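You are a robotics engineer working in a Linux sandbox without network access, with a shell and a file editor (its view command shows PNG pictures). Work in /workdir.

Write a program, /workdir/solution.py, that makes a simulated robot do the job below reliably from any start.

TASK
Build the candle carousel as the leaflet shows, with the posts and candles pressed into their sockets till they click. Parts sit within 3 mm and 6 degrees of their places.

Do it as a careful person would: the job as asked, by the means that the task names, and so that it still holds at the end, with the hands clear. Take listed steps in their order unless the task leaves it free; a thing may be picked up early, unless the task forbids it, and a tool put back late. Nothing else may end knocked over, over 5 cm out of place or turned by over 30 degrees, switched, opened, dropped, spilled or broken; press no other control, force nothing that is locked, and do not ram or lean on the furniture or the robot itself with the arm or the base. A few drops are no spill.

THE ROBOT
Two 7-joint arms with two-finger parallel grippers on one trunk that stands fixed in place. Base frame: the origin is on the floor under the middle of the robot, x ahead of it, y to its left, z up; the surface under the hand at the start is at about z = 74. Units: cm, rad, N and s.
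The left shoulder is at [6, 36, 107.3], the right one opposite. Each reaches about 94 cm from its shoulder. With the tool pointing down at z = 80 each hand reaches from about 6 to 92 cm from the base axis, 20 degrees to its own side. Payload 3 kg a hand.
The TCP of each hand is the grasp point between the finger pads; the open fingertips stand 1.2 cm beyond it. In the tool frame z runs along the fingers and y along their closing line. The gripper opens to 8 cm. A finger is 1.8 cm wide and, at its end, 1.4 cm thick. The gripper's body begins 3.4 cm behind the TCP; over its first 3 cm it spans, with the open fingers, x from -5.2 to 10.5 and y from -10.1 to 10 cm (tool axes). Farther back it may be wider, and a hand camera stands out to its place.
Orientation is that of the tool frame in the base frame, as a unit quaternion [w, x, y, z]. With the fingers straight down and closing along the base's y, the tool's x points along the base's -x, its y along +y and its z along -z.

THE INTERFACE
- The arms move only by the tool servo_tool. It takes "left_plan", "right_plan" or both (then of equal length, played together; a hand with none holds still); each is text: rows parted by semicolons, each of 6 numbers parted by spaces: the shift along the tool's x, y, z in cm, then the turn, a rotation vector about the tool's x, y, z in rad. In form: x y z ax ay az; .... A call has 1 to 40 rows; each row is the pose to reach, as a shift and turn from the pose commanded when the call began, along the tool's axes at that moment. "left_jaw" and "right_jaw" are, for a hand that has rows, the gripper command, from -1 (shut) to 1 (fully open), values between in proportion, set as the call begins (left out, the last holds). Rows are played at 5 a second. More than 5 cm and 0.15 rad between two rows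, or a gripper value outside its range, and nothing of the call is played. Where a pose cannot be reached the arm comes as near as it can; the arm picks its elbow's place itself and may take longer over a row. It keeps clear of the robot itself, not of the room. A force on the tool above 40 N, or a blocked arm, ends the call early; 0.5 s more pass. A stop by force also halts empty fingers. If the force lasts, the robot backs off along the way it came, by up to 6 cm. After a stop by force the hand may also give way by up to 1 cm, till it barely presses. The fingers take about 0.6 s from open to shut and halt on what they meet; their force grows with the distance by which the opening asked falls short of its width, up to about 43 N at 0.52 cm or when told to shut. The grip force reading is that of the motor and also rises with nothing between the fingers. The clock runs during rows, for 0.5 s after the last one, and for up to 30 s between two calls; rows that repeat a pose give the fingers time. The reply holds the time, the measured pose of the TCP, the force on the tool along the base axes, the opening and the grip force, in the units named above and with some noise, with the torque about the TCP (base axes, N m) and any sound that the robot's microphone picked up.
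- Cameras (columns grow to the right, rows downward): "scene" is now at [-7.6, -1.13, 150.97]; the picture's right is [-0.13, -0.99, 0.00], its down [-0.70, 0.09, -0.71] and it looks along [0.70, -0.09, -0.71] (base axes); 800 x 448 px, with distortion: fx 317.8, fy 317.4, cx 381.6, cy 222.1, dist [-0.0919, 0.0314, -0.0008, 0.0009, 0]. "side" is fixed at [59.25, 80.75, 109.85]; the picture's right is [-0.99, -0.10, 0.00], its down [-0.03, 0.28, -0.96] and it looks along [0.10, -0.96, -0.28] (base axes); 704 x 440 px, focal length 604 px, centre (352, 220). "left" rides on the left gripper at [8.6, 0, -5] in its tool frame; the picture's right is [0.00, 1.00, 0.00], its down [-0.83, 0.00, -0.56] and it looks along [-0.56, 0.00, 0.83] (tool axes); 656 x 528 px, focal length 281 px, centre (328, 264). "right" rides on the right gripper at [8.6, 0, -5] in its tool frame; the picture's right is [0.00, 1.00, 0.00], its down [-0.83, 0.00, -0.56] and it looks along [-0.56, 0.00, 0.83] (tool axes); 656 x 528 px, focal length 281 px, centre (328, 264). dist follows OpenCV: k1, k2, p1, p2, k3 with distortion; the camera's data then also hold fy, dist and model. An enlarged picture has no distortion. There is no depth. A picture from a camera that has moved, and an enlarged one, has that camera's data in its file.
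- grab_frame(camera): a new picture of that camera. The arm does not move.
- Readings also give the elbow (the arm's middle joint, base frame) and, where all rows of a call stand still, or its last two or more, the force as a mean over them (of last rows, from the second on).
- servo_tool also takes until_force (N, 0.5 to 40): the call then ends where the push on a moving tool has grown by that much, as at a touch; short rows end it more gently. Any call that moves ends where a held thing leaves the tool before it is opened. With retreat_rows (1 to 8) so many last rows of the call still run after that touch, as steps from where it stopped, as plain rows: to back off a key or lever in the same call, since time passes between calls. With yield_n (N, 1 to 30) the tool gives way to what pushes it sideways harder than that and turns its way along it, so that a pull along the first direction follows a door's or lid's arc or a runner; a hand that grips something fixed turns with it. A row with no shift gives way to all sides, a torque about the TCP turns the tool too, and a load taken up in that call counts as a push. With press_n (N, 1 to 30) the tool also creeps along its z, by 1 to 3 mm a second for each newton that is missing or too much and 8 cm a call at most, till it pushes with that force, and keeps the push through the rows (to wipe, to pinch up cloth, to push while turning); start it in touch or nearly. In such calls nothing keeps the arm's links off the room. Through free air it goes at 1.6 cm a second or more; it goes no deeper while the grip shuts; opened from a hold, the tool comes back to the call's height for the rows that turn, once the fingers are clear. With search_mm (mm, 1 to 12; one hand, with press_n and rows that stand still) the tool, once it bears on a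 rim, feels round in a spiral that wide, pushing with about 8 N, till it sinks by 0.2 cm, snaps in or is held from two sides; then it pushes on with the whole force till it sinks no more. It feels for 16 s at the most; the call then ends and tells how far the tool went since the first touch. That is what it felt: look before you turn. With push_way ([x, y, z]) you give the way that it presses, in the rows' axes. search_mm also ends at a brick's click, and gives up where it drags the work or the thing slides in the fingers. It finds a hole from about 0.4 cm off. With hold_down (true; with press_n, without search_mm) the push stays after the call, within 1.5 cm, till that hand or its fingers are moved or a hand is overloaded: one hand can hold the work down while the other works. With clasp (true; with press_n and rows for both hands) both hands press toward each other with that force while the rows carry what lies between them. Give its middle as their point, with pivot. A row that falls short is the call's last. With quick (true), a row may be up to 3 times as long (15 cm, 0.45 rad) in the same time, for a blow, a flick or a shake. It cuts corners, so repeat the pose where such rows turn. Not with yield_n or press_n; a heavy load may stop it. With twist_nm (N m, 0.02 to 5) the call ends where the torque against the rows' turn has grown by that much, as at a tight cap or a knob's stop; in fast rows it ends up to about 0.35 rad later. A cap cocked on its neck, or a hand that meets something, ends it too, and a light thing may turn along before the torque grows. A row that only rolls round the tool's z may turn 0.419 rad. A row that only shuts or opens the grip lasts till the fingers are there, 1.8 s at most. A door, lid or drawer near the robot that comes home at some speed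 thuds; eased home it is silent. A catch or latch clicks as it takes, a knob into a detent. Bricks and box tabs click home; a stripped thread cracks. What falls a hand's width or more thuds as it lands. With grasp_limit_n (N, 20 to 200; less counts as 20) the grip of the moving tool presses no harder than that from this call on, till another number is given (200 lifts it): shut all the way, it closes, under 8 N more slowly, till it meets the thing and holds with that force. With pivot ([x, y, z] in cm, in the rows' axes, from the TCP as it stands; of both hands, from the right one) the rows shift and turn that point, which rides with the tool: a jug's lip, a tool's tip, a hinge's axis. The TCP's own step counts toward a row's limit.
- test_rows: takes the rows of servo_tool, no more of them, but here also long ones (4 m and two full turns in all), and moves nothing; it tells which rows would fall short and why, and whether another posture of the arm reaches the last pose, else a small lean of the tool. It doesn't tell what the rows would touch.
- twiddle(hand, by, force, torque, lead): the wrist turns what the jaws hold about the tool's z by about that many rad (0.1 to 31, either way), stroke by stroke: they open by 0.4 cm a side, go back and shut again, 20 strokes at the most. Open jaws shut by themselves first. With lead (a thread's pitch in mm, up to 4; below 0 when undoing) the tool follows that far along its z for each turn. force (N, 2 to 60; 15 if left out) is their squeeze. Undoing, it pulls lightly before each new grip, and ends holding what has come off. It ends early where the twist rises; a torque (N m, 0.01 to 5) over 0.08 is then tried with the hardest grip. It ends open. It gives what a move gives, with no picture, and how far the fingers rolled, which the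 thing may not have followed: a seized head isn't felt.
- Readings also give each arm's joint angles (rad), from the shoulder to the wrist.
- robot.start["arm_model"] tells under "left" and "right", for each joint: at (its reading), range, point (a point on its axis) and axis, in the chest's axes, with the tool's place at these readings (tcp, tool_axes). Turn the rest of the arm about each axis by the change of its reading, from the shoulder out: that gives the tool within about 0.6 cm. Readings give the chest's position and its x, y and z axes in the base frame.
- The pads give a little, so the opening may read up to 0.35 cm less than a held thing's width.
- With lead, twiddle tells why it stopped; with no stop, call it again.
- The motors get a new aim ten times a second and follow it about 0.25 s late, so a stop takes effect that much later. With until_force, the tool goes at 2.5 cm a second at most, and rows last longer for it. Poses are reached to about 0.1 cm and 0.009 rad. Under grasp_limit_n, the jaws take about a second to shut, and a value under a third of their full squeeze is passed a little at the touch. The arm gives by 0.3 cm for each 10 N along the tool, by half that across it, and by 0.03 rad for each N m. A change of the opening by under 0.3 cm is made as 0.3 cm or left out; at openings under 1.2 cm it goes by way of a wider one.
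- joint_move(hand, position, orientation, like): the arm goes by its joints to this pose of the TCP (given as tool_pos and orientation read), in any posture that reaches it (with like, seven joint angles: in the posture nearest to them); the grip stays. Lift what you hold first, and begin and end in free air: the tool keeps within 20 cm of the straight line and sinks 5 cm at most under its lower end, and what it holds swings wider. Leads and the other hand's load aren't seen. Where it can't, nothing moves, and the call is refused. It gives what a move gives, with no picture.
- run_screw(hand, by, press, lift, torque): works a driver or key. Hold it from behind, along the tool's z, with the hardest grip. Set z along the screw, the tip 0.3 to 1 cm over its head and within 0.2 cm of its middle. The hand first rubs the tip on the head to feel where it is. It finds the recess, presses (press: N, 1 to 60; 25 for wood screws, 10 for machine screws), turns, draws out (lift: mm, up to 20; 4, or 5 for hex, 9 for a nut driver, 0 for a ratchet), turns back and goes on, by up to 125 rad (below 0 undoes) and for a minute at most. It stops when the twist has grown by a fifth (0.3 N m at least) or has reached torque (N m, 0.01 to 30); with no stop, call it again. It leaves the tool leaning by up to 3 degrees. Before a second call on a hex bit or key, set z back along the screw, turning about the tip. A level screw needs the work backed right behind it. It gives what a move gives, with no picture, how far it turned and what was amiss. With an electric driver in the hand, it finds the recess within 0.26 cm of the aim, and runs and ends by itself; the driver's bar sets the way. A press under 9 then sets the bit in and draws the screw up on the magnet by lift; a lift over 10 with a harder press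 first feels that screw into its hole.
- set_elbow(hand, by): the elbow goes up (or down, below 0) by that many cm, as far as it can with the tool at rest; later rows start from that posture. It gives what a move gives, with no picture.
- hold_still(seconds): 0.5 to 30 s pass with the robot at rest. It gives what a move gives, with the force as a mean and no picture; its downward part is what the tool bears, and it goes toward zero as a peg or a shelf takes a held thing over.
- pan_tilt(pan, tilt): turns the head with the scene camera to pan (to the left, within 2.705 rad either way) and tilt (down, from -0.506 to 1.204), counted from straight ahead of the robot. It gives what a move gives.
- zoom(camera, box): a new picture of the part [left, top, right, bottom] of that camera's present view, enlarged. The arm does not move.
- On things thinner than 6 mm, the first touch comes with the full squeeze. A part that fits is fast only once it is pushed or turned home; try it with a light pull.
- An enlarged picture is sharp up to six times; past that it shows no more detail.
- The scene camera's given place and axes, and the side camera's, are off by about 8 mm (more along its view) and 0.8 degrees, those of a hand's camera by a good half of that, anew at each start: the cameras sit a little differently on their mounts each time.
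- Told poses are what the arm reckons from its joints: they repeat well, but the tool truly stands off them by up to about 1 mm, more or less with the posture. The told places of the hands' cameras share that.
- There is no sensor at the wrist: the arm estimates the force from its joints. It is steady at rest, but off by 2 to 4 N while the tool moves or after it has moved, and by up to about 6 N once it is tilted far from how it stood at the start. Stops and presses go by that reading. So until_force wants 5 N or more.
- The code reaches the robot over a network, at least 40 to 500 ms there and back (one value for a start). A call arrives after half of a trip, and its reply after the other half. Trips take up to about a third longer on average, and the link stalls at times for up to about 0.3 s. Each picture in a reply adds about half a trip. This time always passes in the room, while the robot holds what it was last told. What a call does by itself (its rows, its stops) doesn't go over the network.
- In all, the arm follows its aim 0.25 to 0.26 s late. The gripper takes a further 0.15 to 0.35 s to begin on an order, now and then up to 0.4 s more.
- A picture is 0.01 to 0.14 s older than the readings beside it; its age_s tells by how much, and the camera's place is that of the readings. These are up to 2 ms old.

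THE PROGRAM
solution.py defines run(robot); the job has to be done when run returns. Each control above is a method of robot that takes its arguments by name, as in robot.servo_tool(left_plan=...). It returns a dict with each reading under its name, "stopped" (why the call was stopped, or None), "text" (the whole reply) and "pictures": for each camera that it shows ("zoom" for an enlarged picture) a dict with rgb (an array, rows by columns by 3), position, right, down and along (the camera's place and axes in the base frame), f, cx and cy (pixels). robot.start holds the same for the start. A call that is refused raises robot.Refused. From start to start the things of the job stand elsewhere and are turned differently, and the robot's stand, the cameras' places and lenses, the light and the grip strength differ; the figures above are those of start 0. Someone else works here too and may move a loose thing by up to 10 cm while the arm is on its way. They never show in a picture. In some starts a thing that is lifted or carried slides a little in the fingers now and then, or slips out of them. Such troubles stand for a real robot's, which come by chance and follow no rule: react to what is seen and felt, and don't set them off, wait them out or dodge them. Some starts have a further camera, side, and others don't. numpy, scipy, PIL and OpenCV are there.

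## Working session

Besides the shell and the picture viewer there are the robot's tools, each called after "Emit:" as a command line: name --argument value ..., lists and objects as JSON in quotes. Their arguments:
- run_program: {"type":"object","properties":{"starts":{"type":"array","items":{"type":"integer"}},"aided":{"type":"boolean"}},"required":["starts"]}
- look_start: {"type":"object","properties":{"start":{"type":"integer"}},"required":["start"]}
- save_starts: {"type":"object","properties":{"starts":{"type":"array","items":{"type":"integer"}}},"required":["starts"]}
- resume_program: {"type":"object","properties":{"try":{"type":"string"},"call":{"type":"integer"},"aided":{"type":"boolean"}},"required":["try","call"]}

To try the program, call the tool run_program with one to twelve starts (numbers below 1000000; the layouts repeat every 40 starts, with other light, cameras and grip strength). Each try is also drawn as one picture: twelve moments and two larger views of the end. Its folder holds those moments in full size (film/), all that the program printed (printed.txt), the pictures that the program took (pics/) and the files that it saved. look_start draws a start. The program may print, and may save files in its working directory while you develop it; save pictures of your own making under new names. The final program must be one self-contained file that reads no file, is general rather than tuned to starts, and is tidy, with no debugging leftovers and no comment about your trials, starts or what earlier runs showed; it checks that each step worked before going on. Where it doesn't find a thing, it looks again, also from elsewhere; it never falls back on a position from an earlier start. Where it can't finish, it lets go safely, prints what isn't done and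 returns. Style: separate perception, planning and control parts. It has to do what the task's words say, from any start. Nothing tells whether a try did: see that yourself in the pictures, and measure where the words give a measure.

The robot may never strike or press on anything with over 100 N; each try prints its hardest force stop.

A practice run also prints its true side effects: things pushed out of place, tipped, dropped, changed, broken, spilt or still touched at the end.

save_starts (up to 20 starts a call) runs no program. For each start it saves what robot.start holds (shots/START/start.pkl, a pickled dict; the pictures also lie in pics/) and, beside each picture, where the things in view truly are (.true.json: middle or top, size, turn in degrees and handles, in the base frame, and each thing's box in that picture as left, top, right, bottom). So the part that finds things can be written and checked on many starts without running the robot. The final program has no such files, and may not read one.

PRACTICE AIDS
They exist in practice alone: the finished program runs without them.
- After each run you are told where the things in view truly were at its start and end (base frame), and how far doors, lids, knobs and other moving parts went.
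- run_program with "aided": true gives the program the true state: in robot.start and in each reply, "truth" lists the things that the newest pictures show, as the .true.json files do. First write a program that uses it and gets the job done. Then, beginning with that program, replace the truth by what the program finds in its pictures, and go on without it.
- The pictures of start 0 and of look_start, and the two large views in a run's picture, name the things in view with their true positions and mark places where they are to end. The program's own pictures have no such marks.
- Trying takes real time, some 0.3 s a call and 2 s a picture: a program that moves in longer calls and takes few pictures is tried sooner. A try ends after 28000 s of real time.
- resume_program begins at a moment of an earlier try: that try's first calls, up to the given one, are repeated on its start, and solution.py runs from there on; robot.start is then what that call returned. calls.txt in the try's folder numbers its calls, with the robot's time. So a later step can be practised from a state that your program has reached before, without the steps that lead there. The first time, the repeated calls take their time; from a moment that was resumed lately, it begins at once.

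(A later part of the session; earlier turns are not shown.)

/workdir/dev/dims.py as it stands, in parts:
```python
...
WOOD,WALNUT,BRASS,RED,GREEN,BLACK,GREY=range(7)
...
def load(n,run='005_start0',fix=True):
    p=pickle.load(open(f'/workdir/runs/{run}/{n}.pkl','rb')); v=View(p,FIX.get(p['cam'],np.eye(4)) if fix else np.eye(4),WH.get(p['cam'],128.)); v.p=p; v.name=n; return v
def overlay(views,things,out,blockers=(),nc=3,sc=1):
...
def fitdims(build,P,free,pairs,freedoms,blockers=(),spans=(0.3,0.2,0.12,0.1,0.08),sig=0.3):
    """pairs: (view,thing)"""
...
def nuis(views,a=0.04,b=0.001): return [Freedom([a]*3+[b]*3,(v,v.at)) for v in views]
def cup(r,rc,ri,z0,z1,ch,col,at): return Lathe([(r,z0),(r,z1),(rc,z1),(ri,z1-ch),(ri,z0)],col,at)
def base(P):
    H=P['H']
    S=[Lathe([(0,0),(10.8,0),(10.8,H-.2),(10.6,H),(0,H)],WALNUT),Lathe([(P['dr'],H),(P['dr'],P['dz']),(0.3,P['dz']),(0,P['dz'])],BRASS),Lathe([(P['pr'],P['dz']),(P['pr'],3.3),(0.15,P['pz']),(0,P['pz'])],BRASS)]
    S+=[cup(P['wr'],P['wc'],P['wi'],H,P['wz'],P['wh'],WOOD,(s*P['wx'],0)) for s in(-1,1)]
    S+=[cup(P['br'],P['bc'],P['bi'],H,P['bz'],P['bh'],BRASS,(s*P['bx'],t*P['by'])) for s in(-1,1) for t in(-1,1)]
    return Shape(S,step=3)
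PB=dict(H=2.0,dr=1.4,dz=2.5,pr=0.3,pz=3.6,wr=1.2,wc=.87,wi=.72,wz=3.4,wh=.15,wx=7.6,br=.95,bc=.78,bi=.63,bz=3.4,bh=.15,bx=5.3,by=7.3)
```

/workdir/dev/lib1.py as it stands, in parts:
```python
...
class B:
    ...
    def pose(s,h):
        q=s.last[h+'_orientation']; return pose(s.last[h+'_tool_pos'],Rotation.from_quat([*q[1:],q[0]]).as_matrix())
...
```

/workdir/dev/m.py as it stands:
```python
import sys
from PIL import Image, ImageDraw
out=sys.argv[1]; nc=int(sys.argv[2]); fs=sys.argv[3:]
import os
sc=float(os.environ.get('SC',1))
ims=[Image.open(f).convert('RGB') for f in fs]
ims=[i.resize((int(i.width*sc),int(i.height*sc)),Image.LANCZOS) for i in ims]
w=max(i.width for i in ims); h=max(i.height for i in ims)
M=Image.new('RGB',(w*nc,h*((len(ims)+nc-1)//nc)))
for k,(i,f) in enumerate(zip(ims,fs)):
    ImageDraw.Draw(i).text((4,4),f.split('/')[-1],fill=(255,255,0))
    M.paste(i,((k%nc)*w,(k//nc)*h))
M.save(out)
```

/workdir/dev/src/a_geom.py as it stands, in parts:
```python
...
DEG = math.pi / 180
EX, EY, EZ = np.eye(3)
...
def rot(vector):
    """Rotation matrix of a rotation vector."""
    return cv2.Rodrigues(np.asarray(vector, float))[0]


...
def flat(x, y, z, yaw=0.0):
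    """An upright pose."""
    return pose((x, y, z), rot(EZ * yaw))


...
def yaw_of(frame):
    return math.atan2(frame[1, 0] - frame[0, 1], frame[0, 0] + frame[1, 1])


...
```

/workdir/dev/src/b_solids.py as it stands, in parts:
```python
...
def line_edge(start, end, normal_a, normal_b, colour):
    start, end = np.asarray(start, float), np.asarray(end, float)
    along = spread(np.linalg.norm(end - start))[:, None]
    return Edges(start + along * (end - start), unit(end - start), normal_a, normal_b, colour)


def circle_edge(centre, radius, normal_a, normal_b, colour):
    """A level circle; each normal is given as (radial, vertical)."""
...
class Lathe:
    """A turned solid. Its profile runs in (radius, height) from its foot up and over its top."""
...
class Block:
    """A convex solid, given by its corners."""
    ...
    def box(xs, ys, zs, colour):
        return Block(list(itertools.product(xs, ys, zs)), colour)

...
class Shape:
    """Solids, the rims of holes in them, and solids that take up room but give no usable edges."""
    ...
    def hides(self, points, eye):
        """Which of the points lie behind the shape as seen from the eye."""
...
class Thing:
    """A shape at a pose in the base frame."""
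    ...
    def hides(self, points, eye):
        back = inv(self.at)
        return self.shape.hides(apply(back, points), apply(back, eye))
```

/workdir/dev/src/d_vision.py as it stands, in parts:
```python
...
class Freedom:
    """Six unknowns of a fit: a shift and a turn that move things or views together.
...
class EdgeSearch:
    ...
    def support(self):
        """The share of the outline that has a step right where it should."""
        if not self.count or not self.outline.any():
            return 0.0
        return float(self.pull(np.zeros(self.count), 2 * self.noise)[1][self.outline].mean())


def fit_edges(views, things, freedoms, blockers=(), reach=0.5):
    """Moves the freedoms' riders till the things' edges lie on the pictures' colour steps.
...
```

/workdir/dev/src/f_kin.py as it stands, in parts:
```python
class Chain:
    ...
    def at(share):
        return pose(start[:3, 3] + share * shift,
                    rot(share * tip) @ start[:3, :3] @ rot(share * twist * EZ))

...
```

View /workdir/view/a.png

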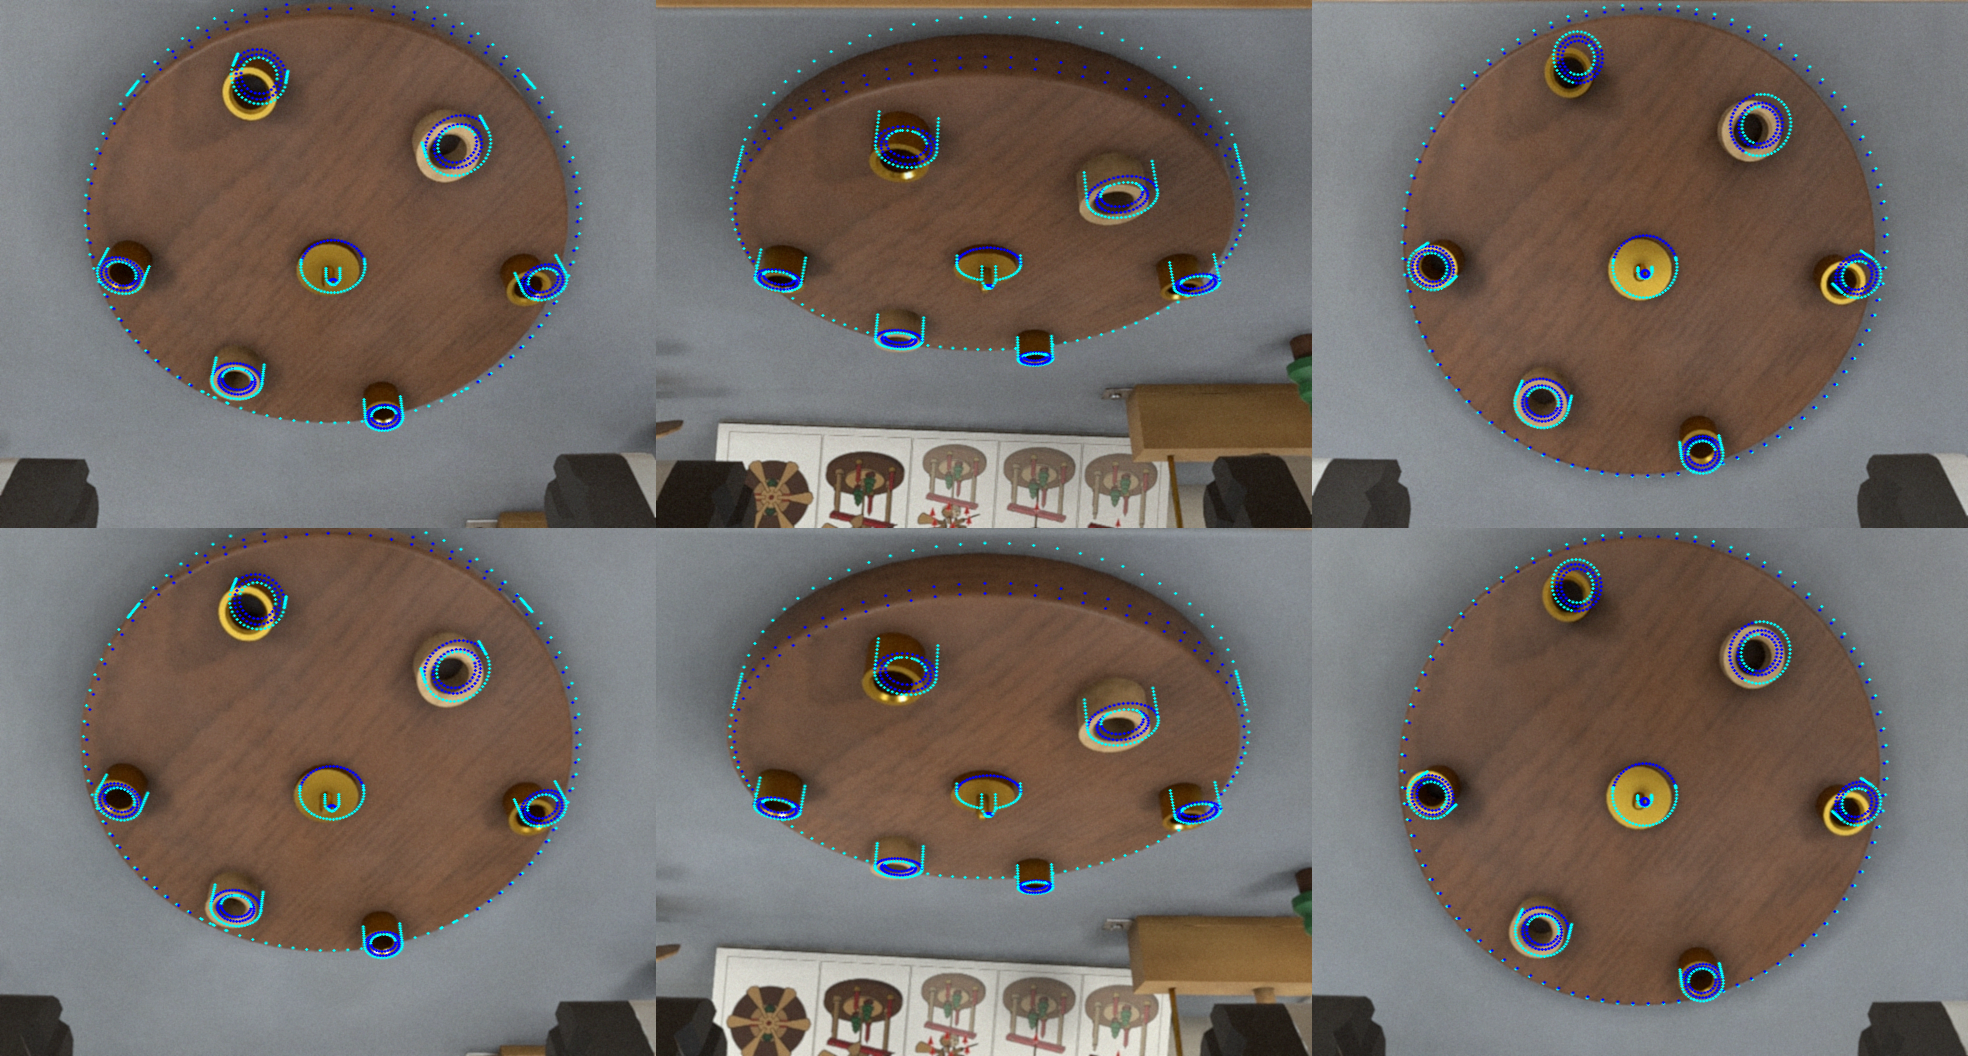

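```bash
cd /workdir; sed -i 's/return Lathe(\[(r,z0),(r,z1),(rc,z1)/return Lathe([(ri,z0),(r,z0),(r,z1),(rc,z1)/' dev/dims.py; cat > dev/d1.py <<'EOF'
exec(open('/workdir/dev/dims.py').read())
import time
V={h:[load(f'cal_{h}_{i}',fix=False) for i in range(6)] for h in('right','left')}
t=Thing('base',base(PB),flat(65.1,-1.8,74,-37*DEG))
A=V['right']+V['left']
F=[Freedom([.5,.5,.02,1e-4,1e-4,.05],(t,t.at))]+[Freedom([.5]*3+[.01]*3,*[(v,v.at) for v in V[h]]) for h in V]
t0=time.time(); S,C=fit_edges(A,[t],F,reach=1.0); print(time.time()-t0,[f.value for f in F],[round(s.support(),2) for s in S])
N=nuis(A)
P=fitdims(base,PB,list(PB),[(v,t) for v in A],F+N)
print([f.value for f in F]); print(np.array([f.value for f in N])*[1,1,1,57,57,57])
pickle.dump({'right':F[1].total,'left':F[2].total},open('dev/fix0.pkl','wb'))
overlay(V['right'][:3]+V['left'][:3],[t],'view/a.png')
EOF
python3 dev/d1.py
```

```text
0.29607391357421875 [array([ 0.008,  0.038,  0.068,  0.   , -0.   ,  0.006]), array([-0.061, -0.145, -0.766, -0.001,  0.011,  0.002]), array([ 0.228, -0.152, -0.24 , -0.003,  0.001, -0.012])] [0.7, 0.56, 0.61, 0.63, 0.62, 0.64, 0.68, 0.65, 0.61, 0.63, 0.6, 0.6]
H=1.995(0.015) dr=1.418(0.003) dz=2.450(0.016) pr=0.286(0.006) pz=3.473(0.019) wr=1.218(0.002) wc=0.705(0.004) wi=0.720(0.300) wz=3.348(0.015) wh=0.150(0.300) wx=7.626(0.003) br=0.956(0.002) bc=0.707(0.003) bi=0.630(0.007) bz=3.365(0.014) bh=0.149(0.024) bx=5.019(0.002) by=7.328(0.002) support [0.88, 0.89, 0.91, 0.87, 0.85, 0.82, 0.89, 0.88, 0.91, 0.82, 0.83, 0.87]
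[array([ 0.004,  0.022,  0.013,  0.   , -0.   ,  0.004]), array([ 0.003, -0.221, -0.73 , -0.002,  0.008,  0.004]), array([ 0.29 , -0.241, -0.205, -0.004, -0.001, -0.01 ])]
[[ 0.002  0.011  0.02   0.024 -0.011 -0.019]
 [-0.037 -0.05  -0.003  0.041 -0.029 -0.023]
 [ 0.005  0.038  0.013  0.001 -0.014  0.003]
 [ 0.006 -0.002 -0.005  0.016  0.035  0.06 ]
 [ 0.019  0.008 -0.009 -0.051 -0.003 -0.047]
 [ 0.004 -0.006 -0.021 -0.032  0.025  0.029]
 [-0.001 -0.011  0.01   0.006  0.    -0.019]
 [ 0.011 -0.036 -0.034  0.03  -0.002 -0.013]
 [ 0.004  0.003  0.022  0.017 -0.004 -0.003]
 [-0.001  0.009 -0.016 -0.038 -0.008 -0.025]
 [-0.014  0.031 -0.012 -0.007  0.001  0.033]
 [ 0.004  0.002  0.029 -0.011  0.011  0.022]]
```

View /workdir/view/a.png

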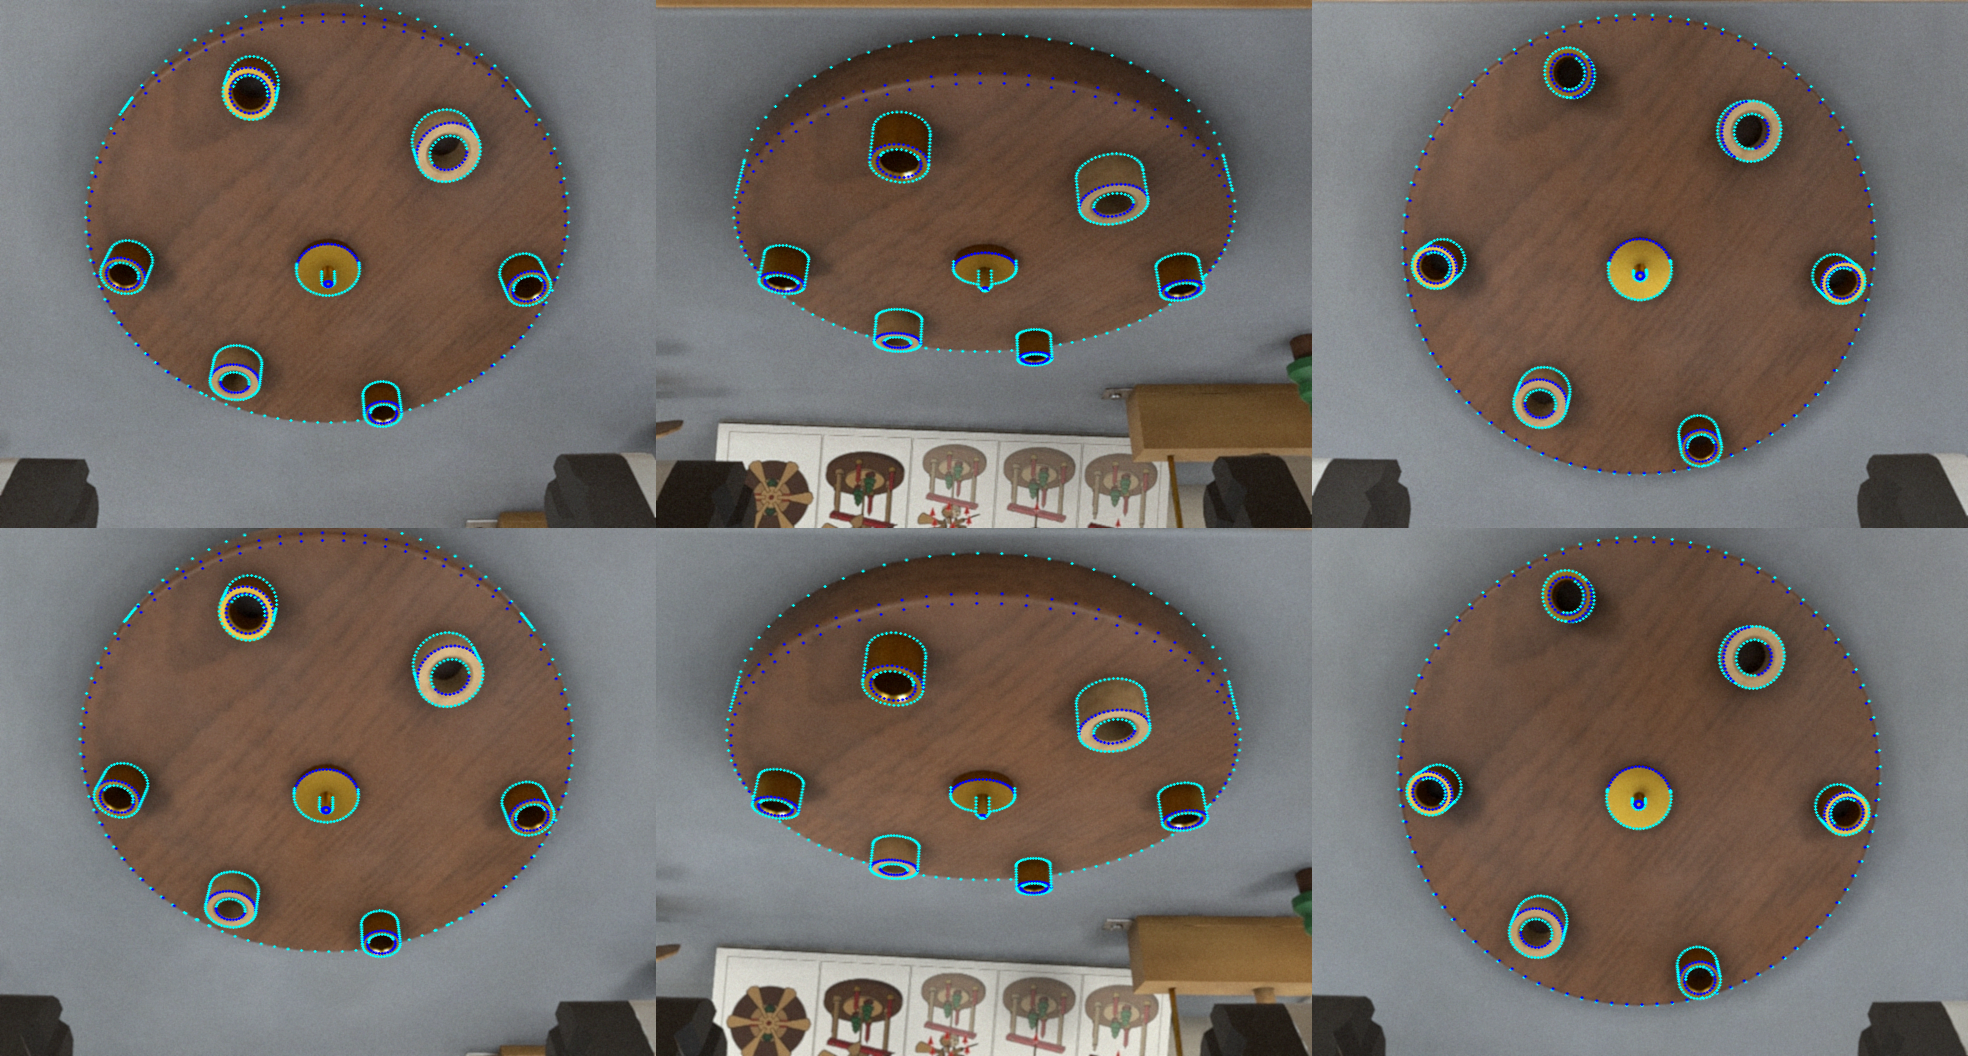

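```bash
cd /workdir; sed -i 's/Lathe(\[(0,0),(10.8,0),(10.8,H-.2),(10.6,H),(0,H)\],WALNUT)/Lathe([(0,0),(P["R"]-.1,0),(P["R"],P["f0"]),(P["R"],H-P["f1"]),(P["R"]-.15,H),(0,H)],WALNUT)/; s/PB=dict(H=2.0,/PB=dict(R=10.78,f0=0.1,f1=0.15,H=2.0,/; s/bx=5.3,/bx=5.0,/; s/wz=3.4/wz=3.35/; s/bz=3.4/bz=3.35/' dev/dims.py; cat > dev/d1.py <<'EOF'
exec(open('/workdir/dev/dims.py').read())
V={h:[load(f'cal_{h}_{i}',fix=False) for i in range(6)] for h in('right','left')}
t=Thing('base',base(PB),flat(65.1,-1.8,74,-37*DEG)); t2=Thing('base',base(PB),flat(76.7,-5.1,74,-97*DEG))
W=[load(n,'003_start0',False) for n in('base_az','base_bz','pin_b','sock_b','csock_b')]
A=V['right']+V['left']
F=[Freedom([.5,.5,.01,1e-4,1e-4,.05],(t,t.at)),Freedom([.5]*3+[.01]*3,*[(v,v.at) for v in V['right']+W]),Freedom([.5]*3+[.01]*3,*[(v,v.at) for v in V['left']])]
fit_edges(A,[t],F,reach=1.0)
F2=Freedom([.5,.5,.01,1e-4,1e-4,.05],(t2,t2.at)); fit_edges(W[:2],[t2],[F2],reach=.5)
N=nuis(A+W[:1])+[Freedom([.04]*3+[.001]*3,*[(v,W[1].at) for v in W[1:]])]
pairs=[(v,t) for v in A]+[(v,t2) for v in W]
import types
P=fitdims(base,PB,[k for k in PB if k!='wx'],pairs,F+N+[F2],spans=(.12,.1,.08,.06,.06)) if 0 else None
# separate scenes must not hide each other
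t.hides=types.MethodType(lambda s,p,e: Thing.hides(s,p,e) if np.linalg.norm(p.mean(0)[:2]-s.at[:2,3])<5 else np.zeros(len(p),bool),t)
t2.hides=types.MethodType(lambda s,p,e: Thing.hides(s,p,e) if any(np.allclose(e,w.eye) for w in W) else np.zeros(len(p),bool),t2)
t.hides=types.MethodType(lambda s,p,e: Thing.hides(s,p,e) if not any(np.allclose(e,w.eye) for w in W) else np.zeros(len(p),bool),t)
P=fitdims(base,PB,[k for k in PB if k!='wx'],pairs,F+N+[F2],spans=(.12,.1,.08,.06,.06))
print([f.value for f in F]); print(t2.at[:3,3],yaw_of(t2.at)/DEG)
pickle.dump({'right':F[1].total,'left':F[2].total},open('dev/fix0.pkl','wb'))
overlay(W[2:],[t2],'view/a.png')
EOF
python3 dev/d1.py
cat >> dev/dims.py <<'EOF'
def tt(P):
    H=P['H']
    S=[Lathe([(0,0),(P['R'],0),(P['R'],H),(0,H)],WOOD),Lathe([(0.3,H),(P['hr'],H),(P['hr'],P['hz']),(P['hc'],P['hz']),(P['hi'],P['hz']-P['hh']),(P['hi'],H)],WOOD)]
    S+=[cup(P['rr'],P['rc'],P['ri'],H,P['rz'],P['rh'],RED,(0,s*P['ry'])) for s in(-1,1)]
    return Shape(S,step=3)
PT=dict(R=5.4,H=1.0,hr=1.1,hz=3.0,hc=.8,hi=.27,hh=.6,rr=1.35,rc=1.2,ri=1.08,rz=1.5,rh=.12,ry=3.6)
def tree(P):
    return Shape([Lathe([(0,0),(P['tr'],0),(P['tr'],P['z1'])],WALNUT),Lathe([(0,P['z1']),(P['r1'],P['z1']),(P['r1'],P['z2']),(P['n1'],P['z3']),(P['r2'],P['z3']+.001),(P['r2'],P['z4']),(P['n2'],P['z5']),(P['r3'],P['z5']+.001),(P['r3'],P['z6']),(P['n3'],P['z7']),(0,P['z7'])],GREEN)],step=3)
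PTR=dict(tr=1.0,z1=1.6,r1=1.6,z2=2.1,n1=.85,z3=3.0,r2=1.25,z4=3.5,n2=.6,z5=4.3,r3=.85,z6=4.9,n3=.15,z7=6.2)
def candle(P):
    return Shape([Lathe([(0,0),(P['r']-.1,0),(P['r'],P['c']),(P['r'],P['z1']),(P['n'],P['z2']),(0,P['z2'])],RED)],step=3)
PC=dict(r=.6,c=.12,z1=5.4,n=.2,z2=6.4)
def post(P):
    return Shape([Lathe([(0,0),(P['r']-.12,0),(P['r'],P['c']),(P['r'],P['z1']),(P['t'],P['z1']),(P['t'],P['z2']),(P['n'],P['z3']),(0,P['z3'])],WOOD)],step=3)
PP=dict(r=.7,c=.15,z1=13.6,t=.4,z2=14.85,n=.22,z3=15.2)
def square(c,yaw,h,col):
    R=rot(EZ*yaw); out=[]
    for k in range(4):
        Q=R@rot(EZ*k*math.pi/2); out.append(line_edge(c+Q@[h,-h,0],c+Q@[h,h,0],EZ,-Q[:,0],col))
    return out
def spindle(P):
    rims=[e for k in range(6) for e in square(np.array([P['hr']*math.cos(k*math.pi/3),P['hr']*math.sin(k*math.pi/3),P['z2']]),k*math.pi/3,P['hs'],WOOD)]
    return Shape([Lathe([(0,0),(.06,0),(P['r'],P['c']),(P['r'],P['z1'])],BRASS),Lathe([(0,P['z1']),(P['R'],P['z1']),(P['R'],P['z2']),(0,P['z2'])],WOOD),Lathe([(0,P['z2']),(P['k'],P['z2']),(P['k'],P['z3']),(P['n'],P['z4']),(0,P['z4'])],RED)],rims,step=3)
PS=dict(r=.225,c=.35,z1=15.5,R=3.1,z2=17.1,k=.65,z3=18.5,n=.3,z4=19.1,hr=2.2,hs=.33)
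def bar(P):
    return Shape([Block.box([-P['L'],P['L']],[-P['W'],P['W']],[0,P['H']],RED)],[circle_edge(np.array([x,0,P['H']]),r,(0,1),(-1,0),RED) for x,r in((-P['x'],P['r']),(0,P['m']),(P['x'],P['r']))],step=3)
PBAR=dict(L=9.2,W=1.1,H=1.2,x=7.6,r=.45,m=.28)
def loose(t,a=.3,b=.03,c=.05): return Freedom([a,a,a,b,b,c],(t,pose(t.middle,t.at[:3,:3])))
def ontable(t,a=.3): return Freedom([a,a,.02,1e-4,1e-4,.05],(t,t.at))
EOF
cat > dev/d2.py <<'EOF'
exec(open('/workdir/dev/dims.py').read())
V=[load('tt_a'),load('tt_c'),load('tt_b','003_start0'),load('tt_a','003_start0')]
t=Thing('tt',tt(PT),flat(64.8,21.4,74,-77*DEG)); F=[ontable(t)]+nuis(V); fit_edges(V,[t],F)
fitdims(tt,PT,list(PT),[(v,t) for v in V],F); print(F[0].value); overlay(V[:3],[t],'view/a1.png')
V=[load('tree_a'),load('tree_b','003_start0'),load('candle_b','003_start0')]
T=[Thing('t',tree(PTR),flat(*p,74)) for p in((76.9,24.6),(78.5,19.4))]; F=[ontable(t,.05) for t in T]+nuis(V)
fitdims(tree,PTR,list(PTR),[(v,t) for v in V for t in T],F); print([f.value for f in F[:2]]); overlay(V,T,'view/a2.png')
V=[load('hub_a'),load('hub_b'),load('hub_a','003_start0'),load('hub_b','003_start0')]
t=Thing('s',spindle(PS),flat(89.1,12.4,74.8,-90*DEG)); F=[loose(t,.1,.02)]+nuis(V)
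overlay(V[:3],[t],'view/a3.png')
EOF
python3 dev/d2.py; python3 dev/m.py view/b.png 1 view/a.png view/a{1,2,3}.png
```

```text
R=10.774(0.003) f0=-0.014(0.023) f1=0.267(0.012) H=1.966(0.017) dr=1.405(0.002) dz=2.421(0.017) pr=0.291(0.004) pz=3.487(0.019) wr=1.211(0.001) wc=0.699(0.003) wi=0.720(0.300) wz=3.315(0.017) wh=0.150(0.300) br=0.952(0.001) bc=0.731(0.002) bi=0.634(0.004) bz=3.344(0.017) bh=0.111(0.013) bx=5.003(0.002) by=7.308(0.002) support [0.88, 0.89, 0.91, 0.88, 0.82, 0.81, 0.89, 0.88, 0.91, 0.81, 0.83, 0.85, 0.9, 0.93, 0.95, 0.89, 0.97]
[array([ 0.001,  0.02 ,  0.002,  0.   , -0.   ,  0.002]), array([ 0.033, -0.266, -0.611, -0.003,  0.007,  0.005]), array([ 0.31 , -0.284, -0.093, -0.005, -0.002, -0.008])]
[76.711 -5.134 74.002] -97.43232800060915
R=5.398(0.007) H=0.685(0.010) hr=1.104(0.003) hz=2.979(0.010) hc=0.790(0.004) hi=0.268(0.013) hh=0.612(0.223) rr=1.347(0.002) rc=1.041(0.003) ri=1.080(0.300) rz=1.147(0.010) rh=0.120(0.300) ry=3.693(0.005) support [0.94, 0.89, 0.86, 0.93]
[-0.039 -0.034 -0.002  0.    -0.    -0.003]
tr=0.971(0.003) z1=1.714(0.006) r1=1.577(0.003) z2=2.337(0.009) n1=0.882(0.028) z3=3.120(0.006) r2=1.235(0.002) z4=3.715(0.006) n2=0.652(0.017) z5=4.418(0.007) r3=0.884(0.003) z6=4.991(0.012) n3=0.199(0.004) z7=6.124(0.008) support [0.93, 0.91, 0.96, 0.96, 0.94, 0.92]
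[array([-0.042, -0.032,  0.008,  0.   , -0.   ,  0.   ]), array([ 0.046, -0.005,  0.006,  0.   , -0.   ,  0.   ])]
```

View /workdir/view/b.png

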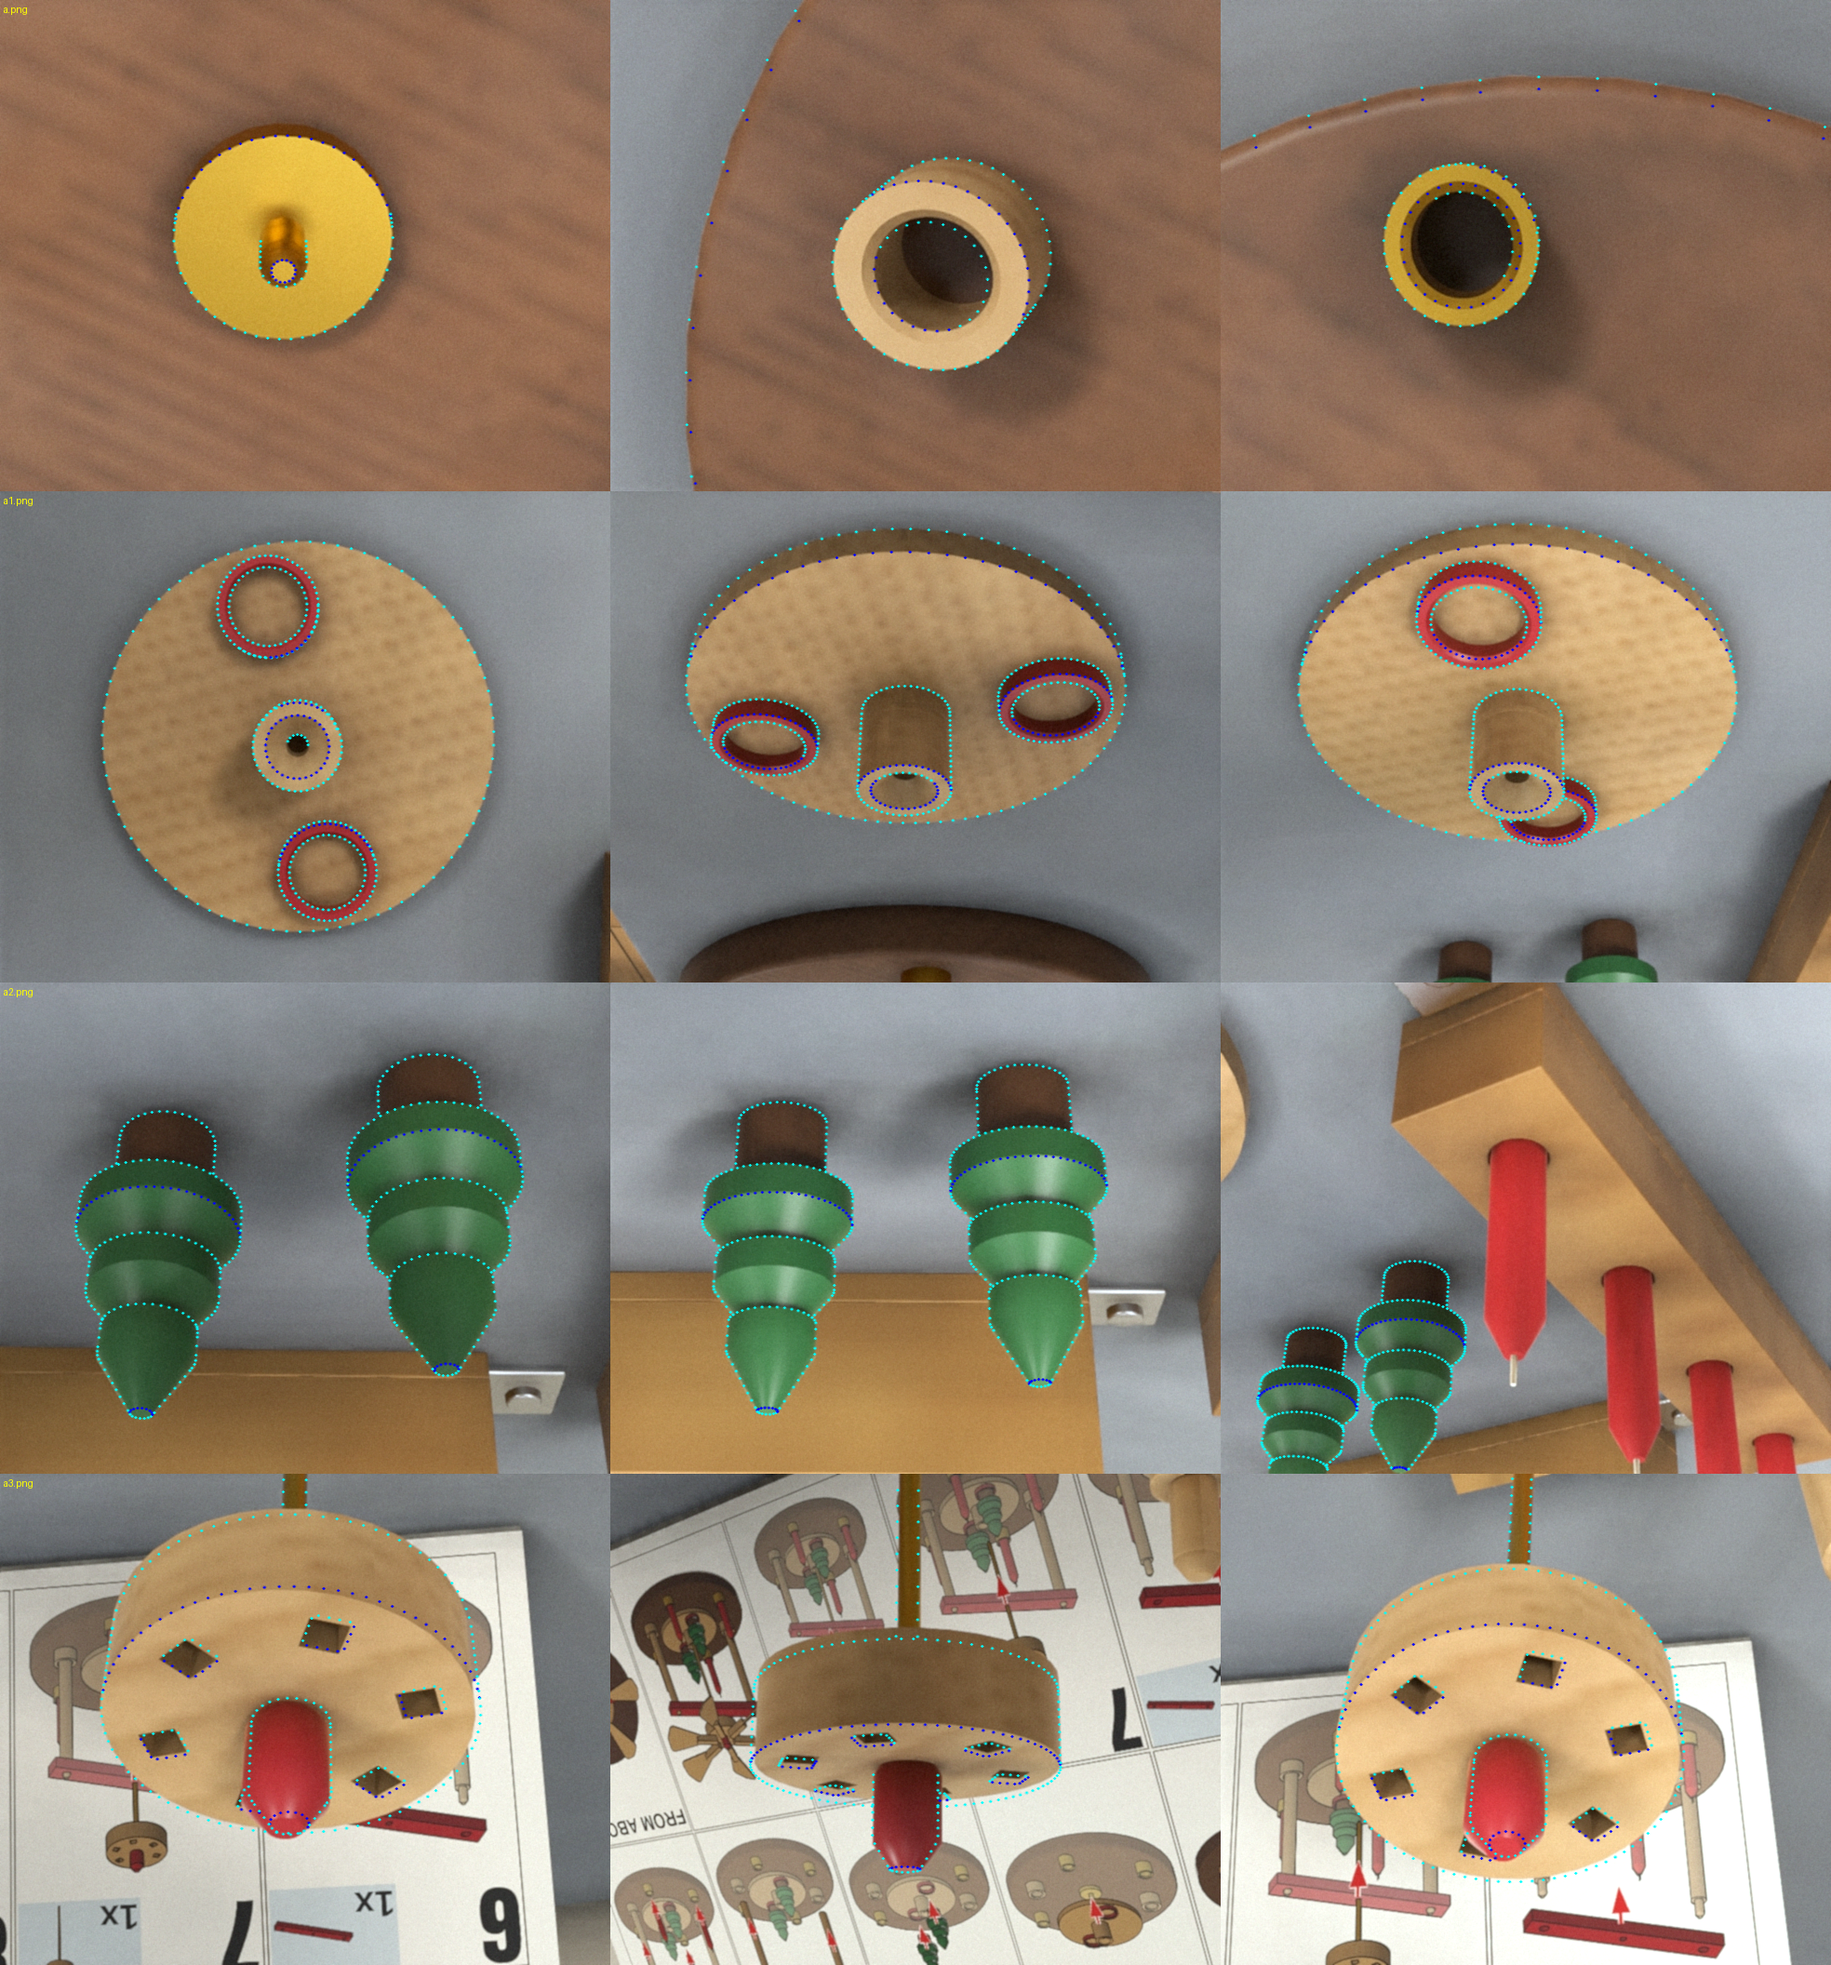

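```bash
cd /workdir; ls; ls dev dev/src runs; wc -l dev/src/* dev/*.py; cat dev/src/a_geom.py
```

```text
dev
pics
runs
shots
solution.py
start0
view
dev:
col.py
d1.py
d2.py
dims.py
e1.py
e2.py
e3.py
fix0.pkl
lib0.py
lib1.py
m.py
mont.py
src
sum.py

dev/src:
a_geom.py
b_solids.py
d_vision.py
f_kin.py

runs:
001_start0
003_start0
004_start0
005_start0
   90 dev/src/a_geom.py
  210 dev/src/b_solids.py
  226 dev/src/d_vision.py
   63 dev/src/f_kin.py
   27 dev/col.py
   20 dev/d1.py
   10 dev/d2.py
   98 dev/dims.py
   28 dev/e1.py
   59 dev/e2.py
   59 dev/e3.py
   49 dev/lib0.py
   55 dev/lib1.py
   13 dev/m.py
   15 dev/mont.py
   14 dev/sum.py
 1036 total
"""Builds the candle carousel as its leaflet shows.

The file has five parts: geometry, the shapes of the things, perception, planning and control,
followed by the job itself. Lengths are in cm, angles in rad, poses are 4 x 4 matrices.
"""
import itertools
import math

import cv2
import numpy as np
from scipy.spatial import ConvexHull
from scipy.spatial.transform import Rotation

# ======================================================================================
# Geometry
# ======================================================================================

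DEG = math.pi / 180
EX, EY, EZ = np.eye(3)


def unit(v):
    v = np.asarray(v, float)
    return v / np.maximum(np.linalg.norm(v, axis=-1, keepdims=True), 1e-12)


def wrap(angle, period=2 * math.pi):
    return (angle + period / 2) % period - period / 2


def rot(vector):
    """Rotation matrix of a rotation vector."""
    return cv2.Rodrigues(np.asarray(vector, float))[0]


def rotvec(matrix):
    return Rotation.from_matrix(matrix[:3, :3]).as_rotvec()


def swing(a, b):
    """The smallest rotation vector that turns direction a into direction b."""
    axis = np.cross(a, b)
    return unit(axis) * math.atan2(np.linalg.norm(axis), np.dot(a, b))


def pose(position=(0, 0, 0), rotation=None):
    result = np.eye(4)
    result[:3, 3] = position
    if rotation is not None:
        result[:3, :3] = rotation
    return result


def flat(x, y, z, yaw=0.0):
    """An upright pose."""
    return pose((x, y, z), rot(EZ * yaw))


def inv(frame):
    return pose(-frame[:3, :3].T @ frame[:3, 3], frame[:3, :3].T)


def apply(frame, points):
    return np.asarray(points, float) @ frame[:3, :3].T + frame[:3, 3]


def shifted(frame, shift):
    return pose(frame[:3, 3] + shift, frame[:3, :3])


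def turned(frame, vector, about):
    """The frame after a turn by a rotation vector about a point."""
    matrix = rot(vector)
    return pose(about + matrix @ (frame[:3, 3] - about), matrix @ frame[:3, :3])


def yaw_of(frame):
    return math.atan2(frame[1, 0] - frame[0, 1], frame[0, 0] + frame[1, 1])


def lean_of(frame):
    """Angle between the frame's z and the vertical."""
    return math.acos(np.clip(frame[2, 2], -1, 1))


def tool_axes(heading, tilt=0.0):
    """Fingers down, tipped by tilt toward heading; the hand's camera looks toward heading."""
    return rot(EZ * heading) @ rot(-EY * tilt) @ np.diag([-1.0, 1.0, -1.0])
```

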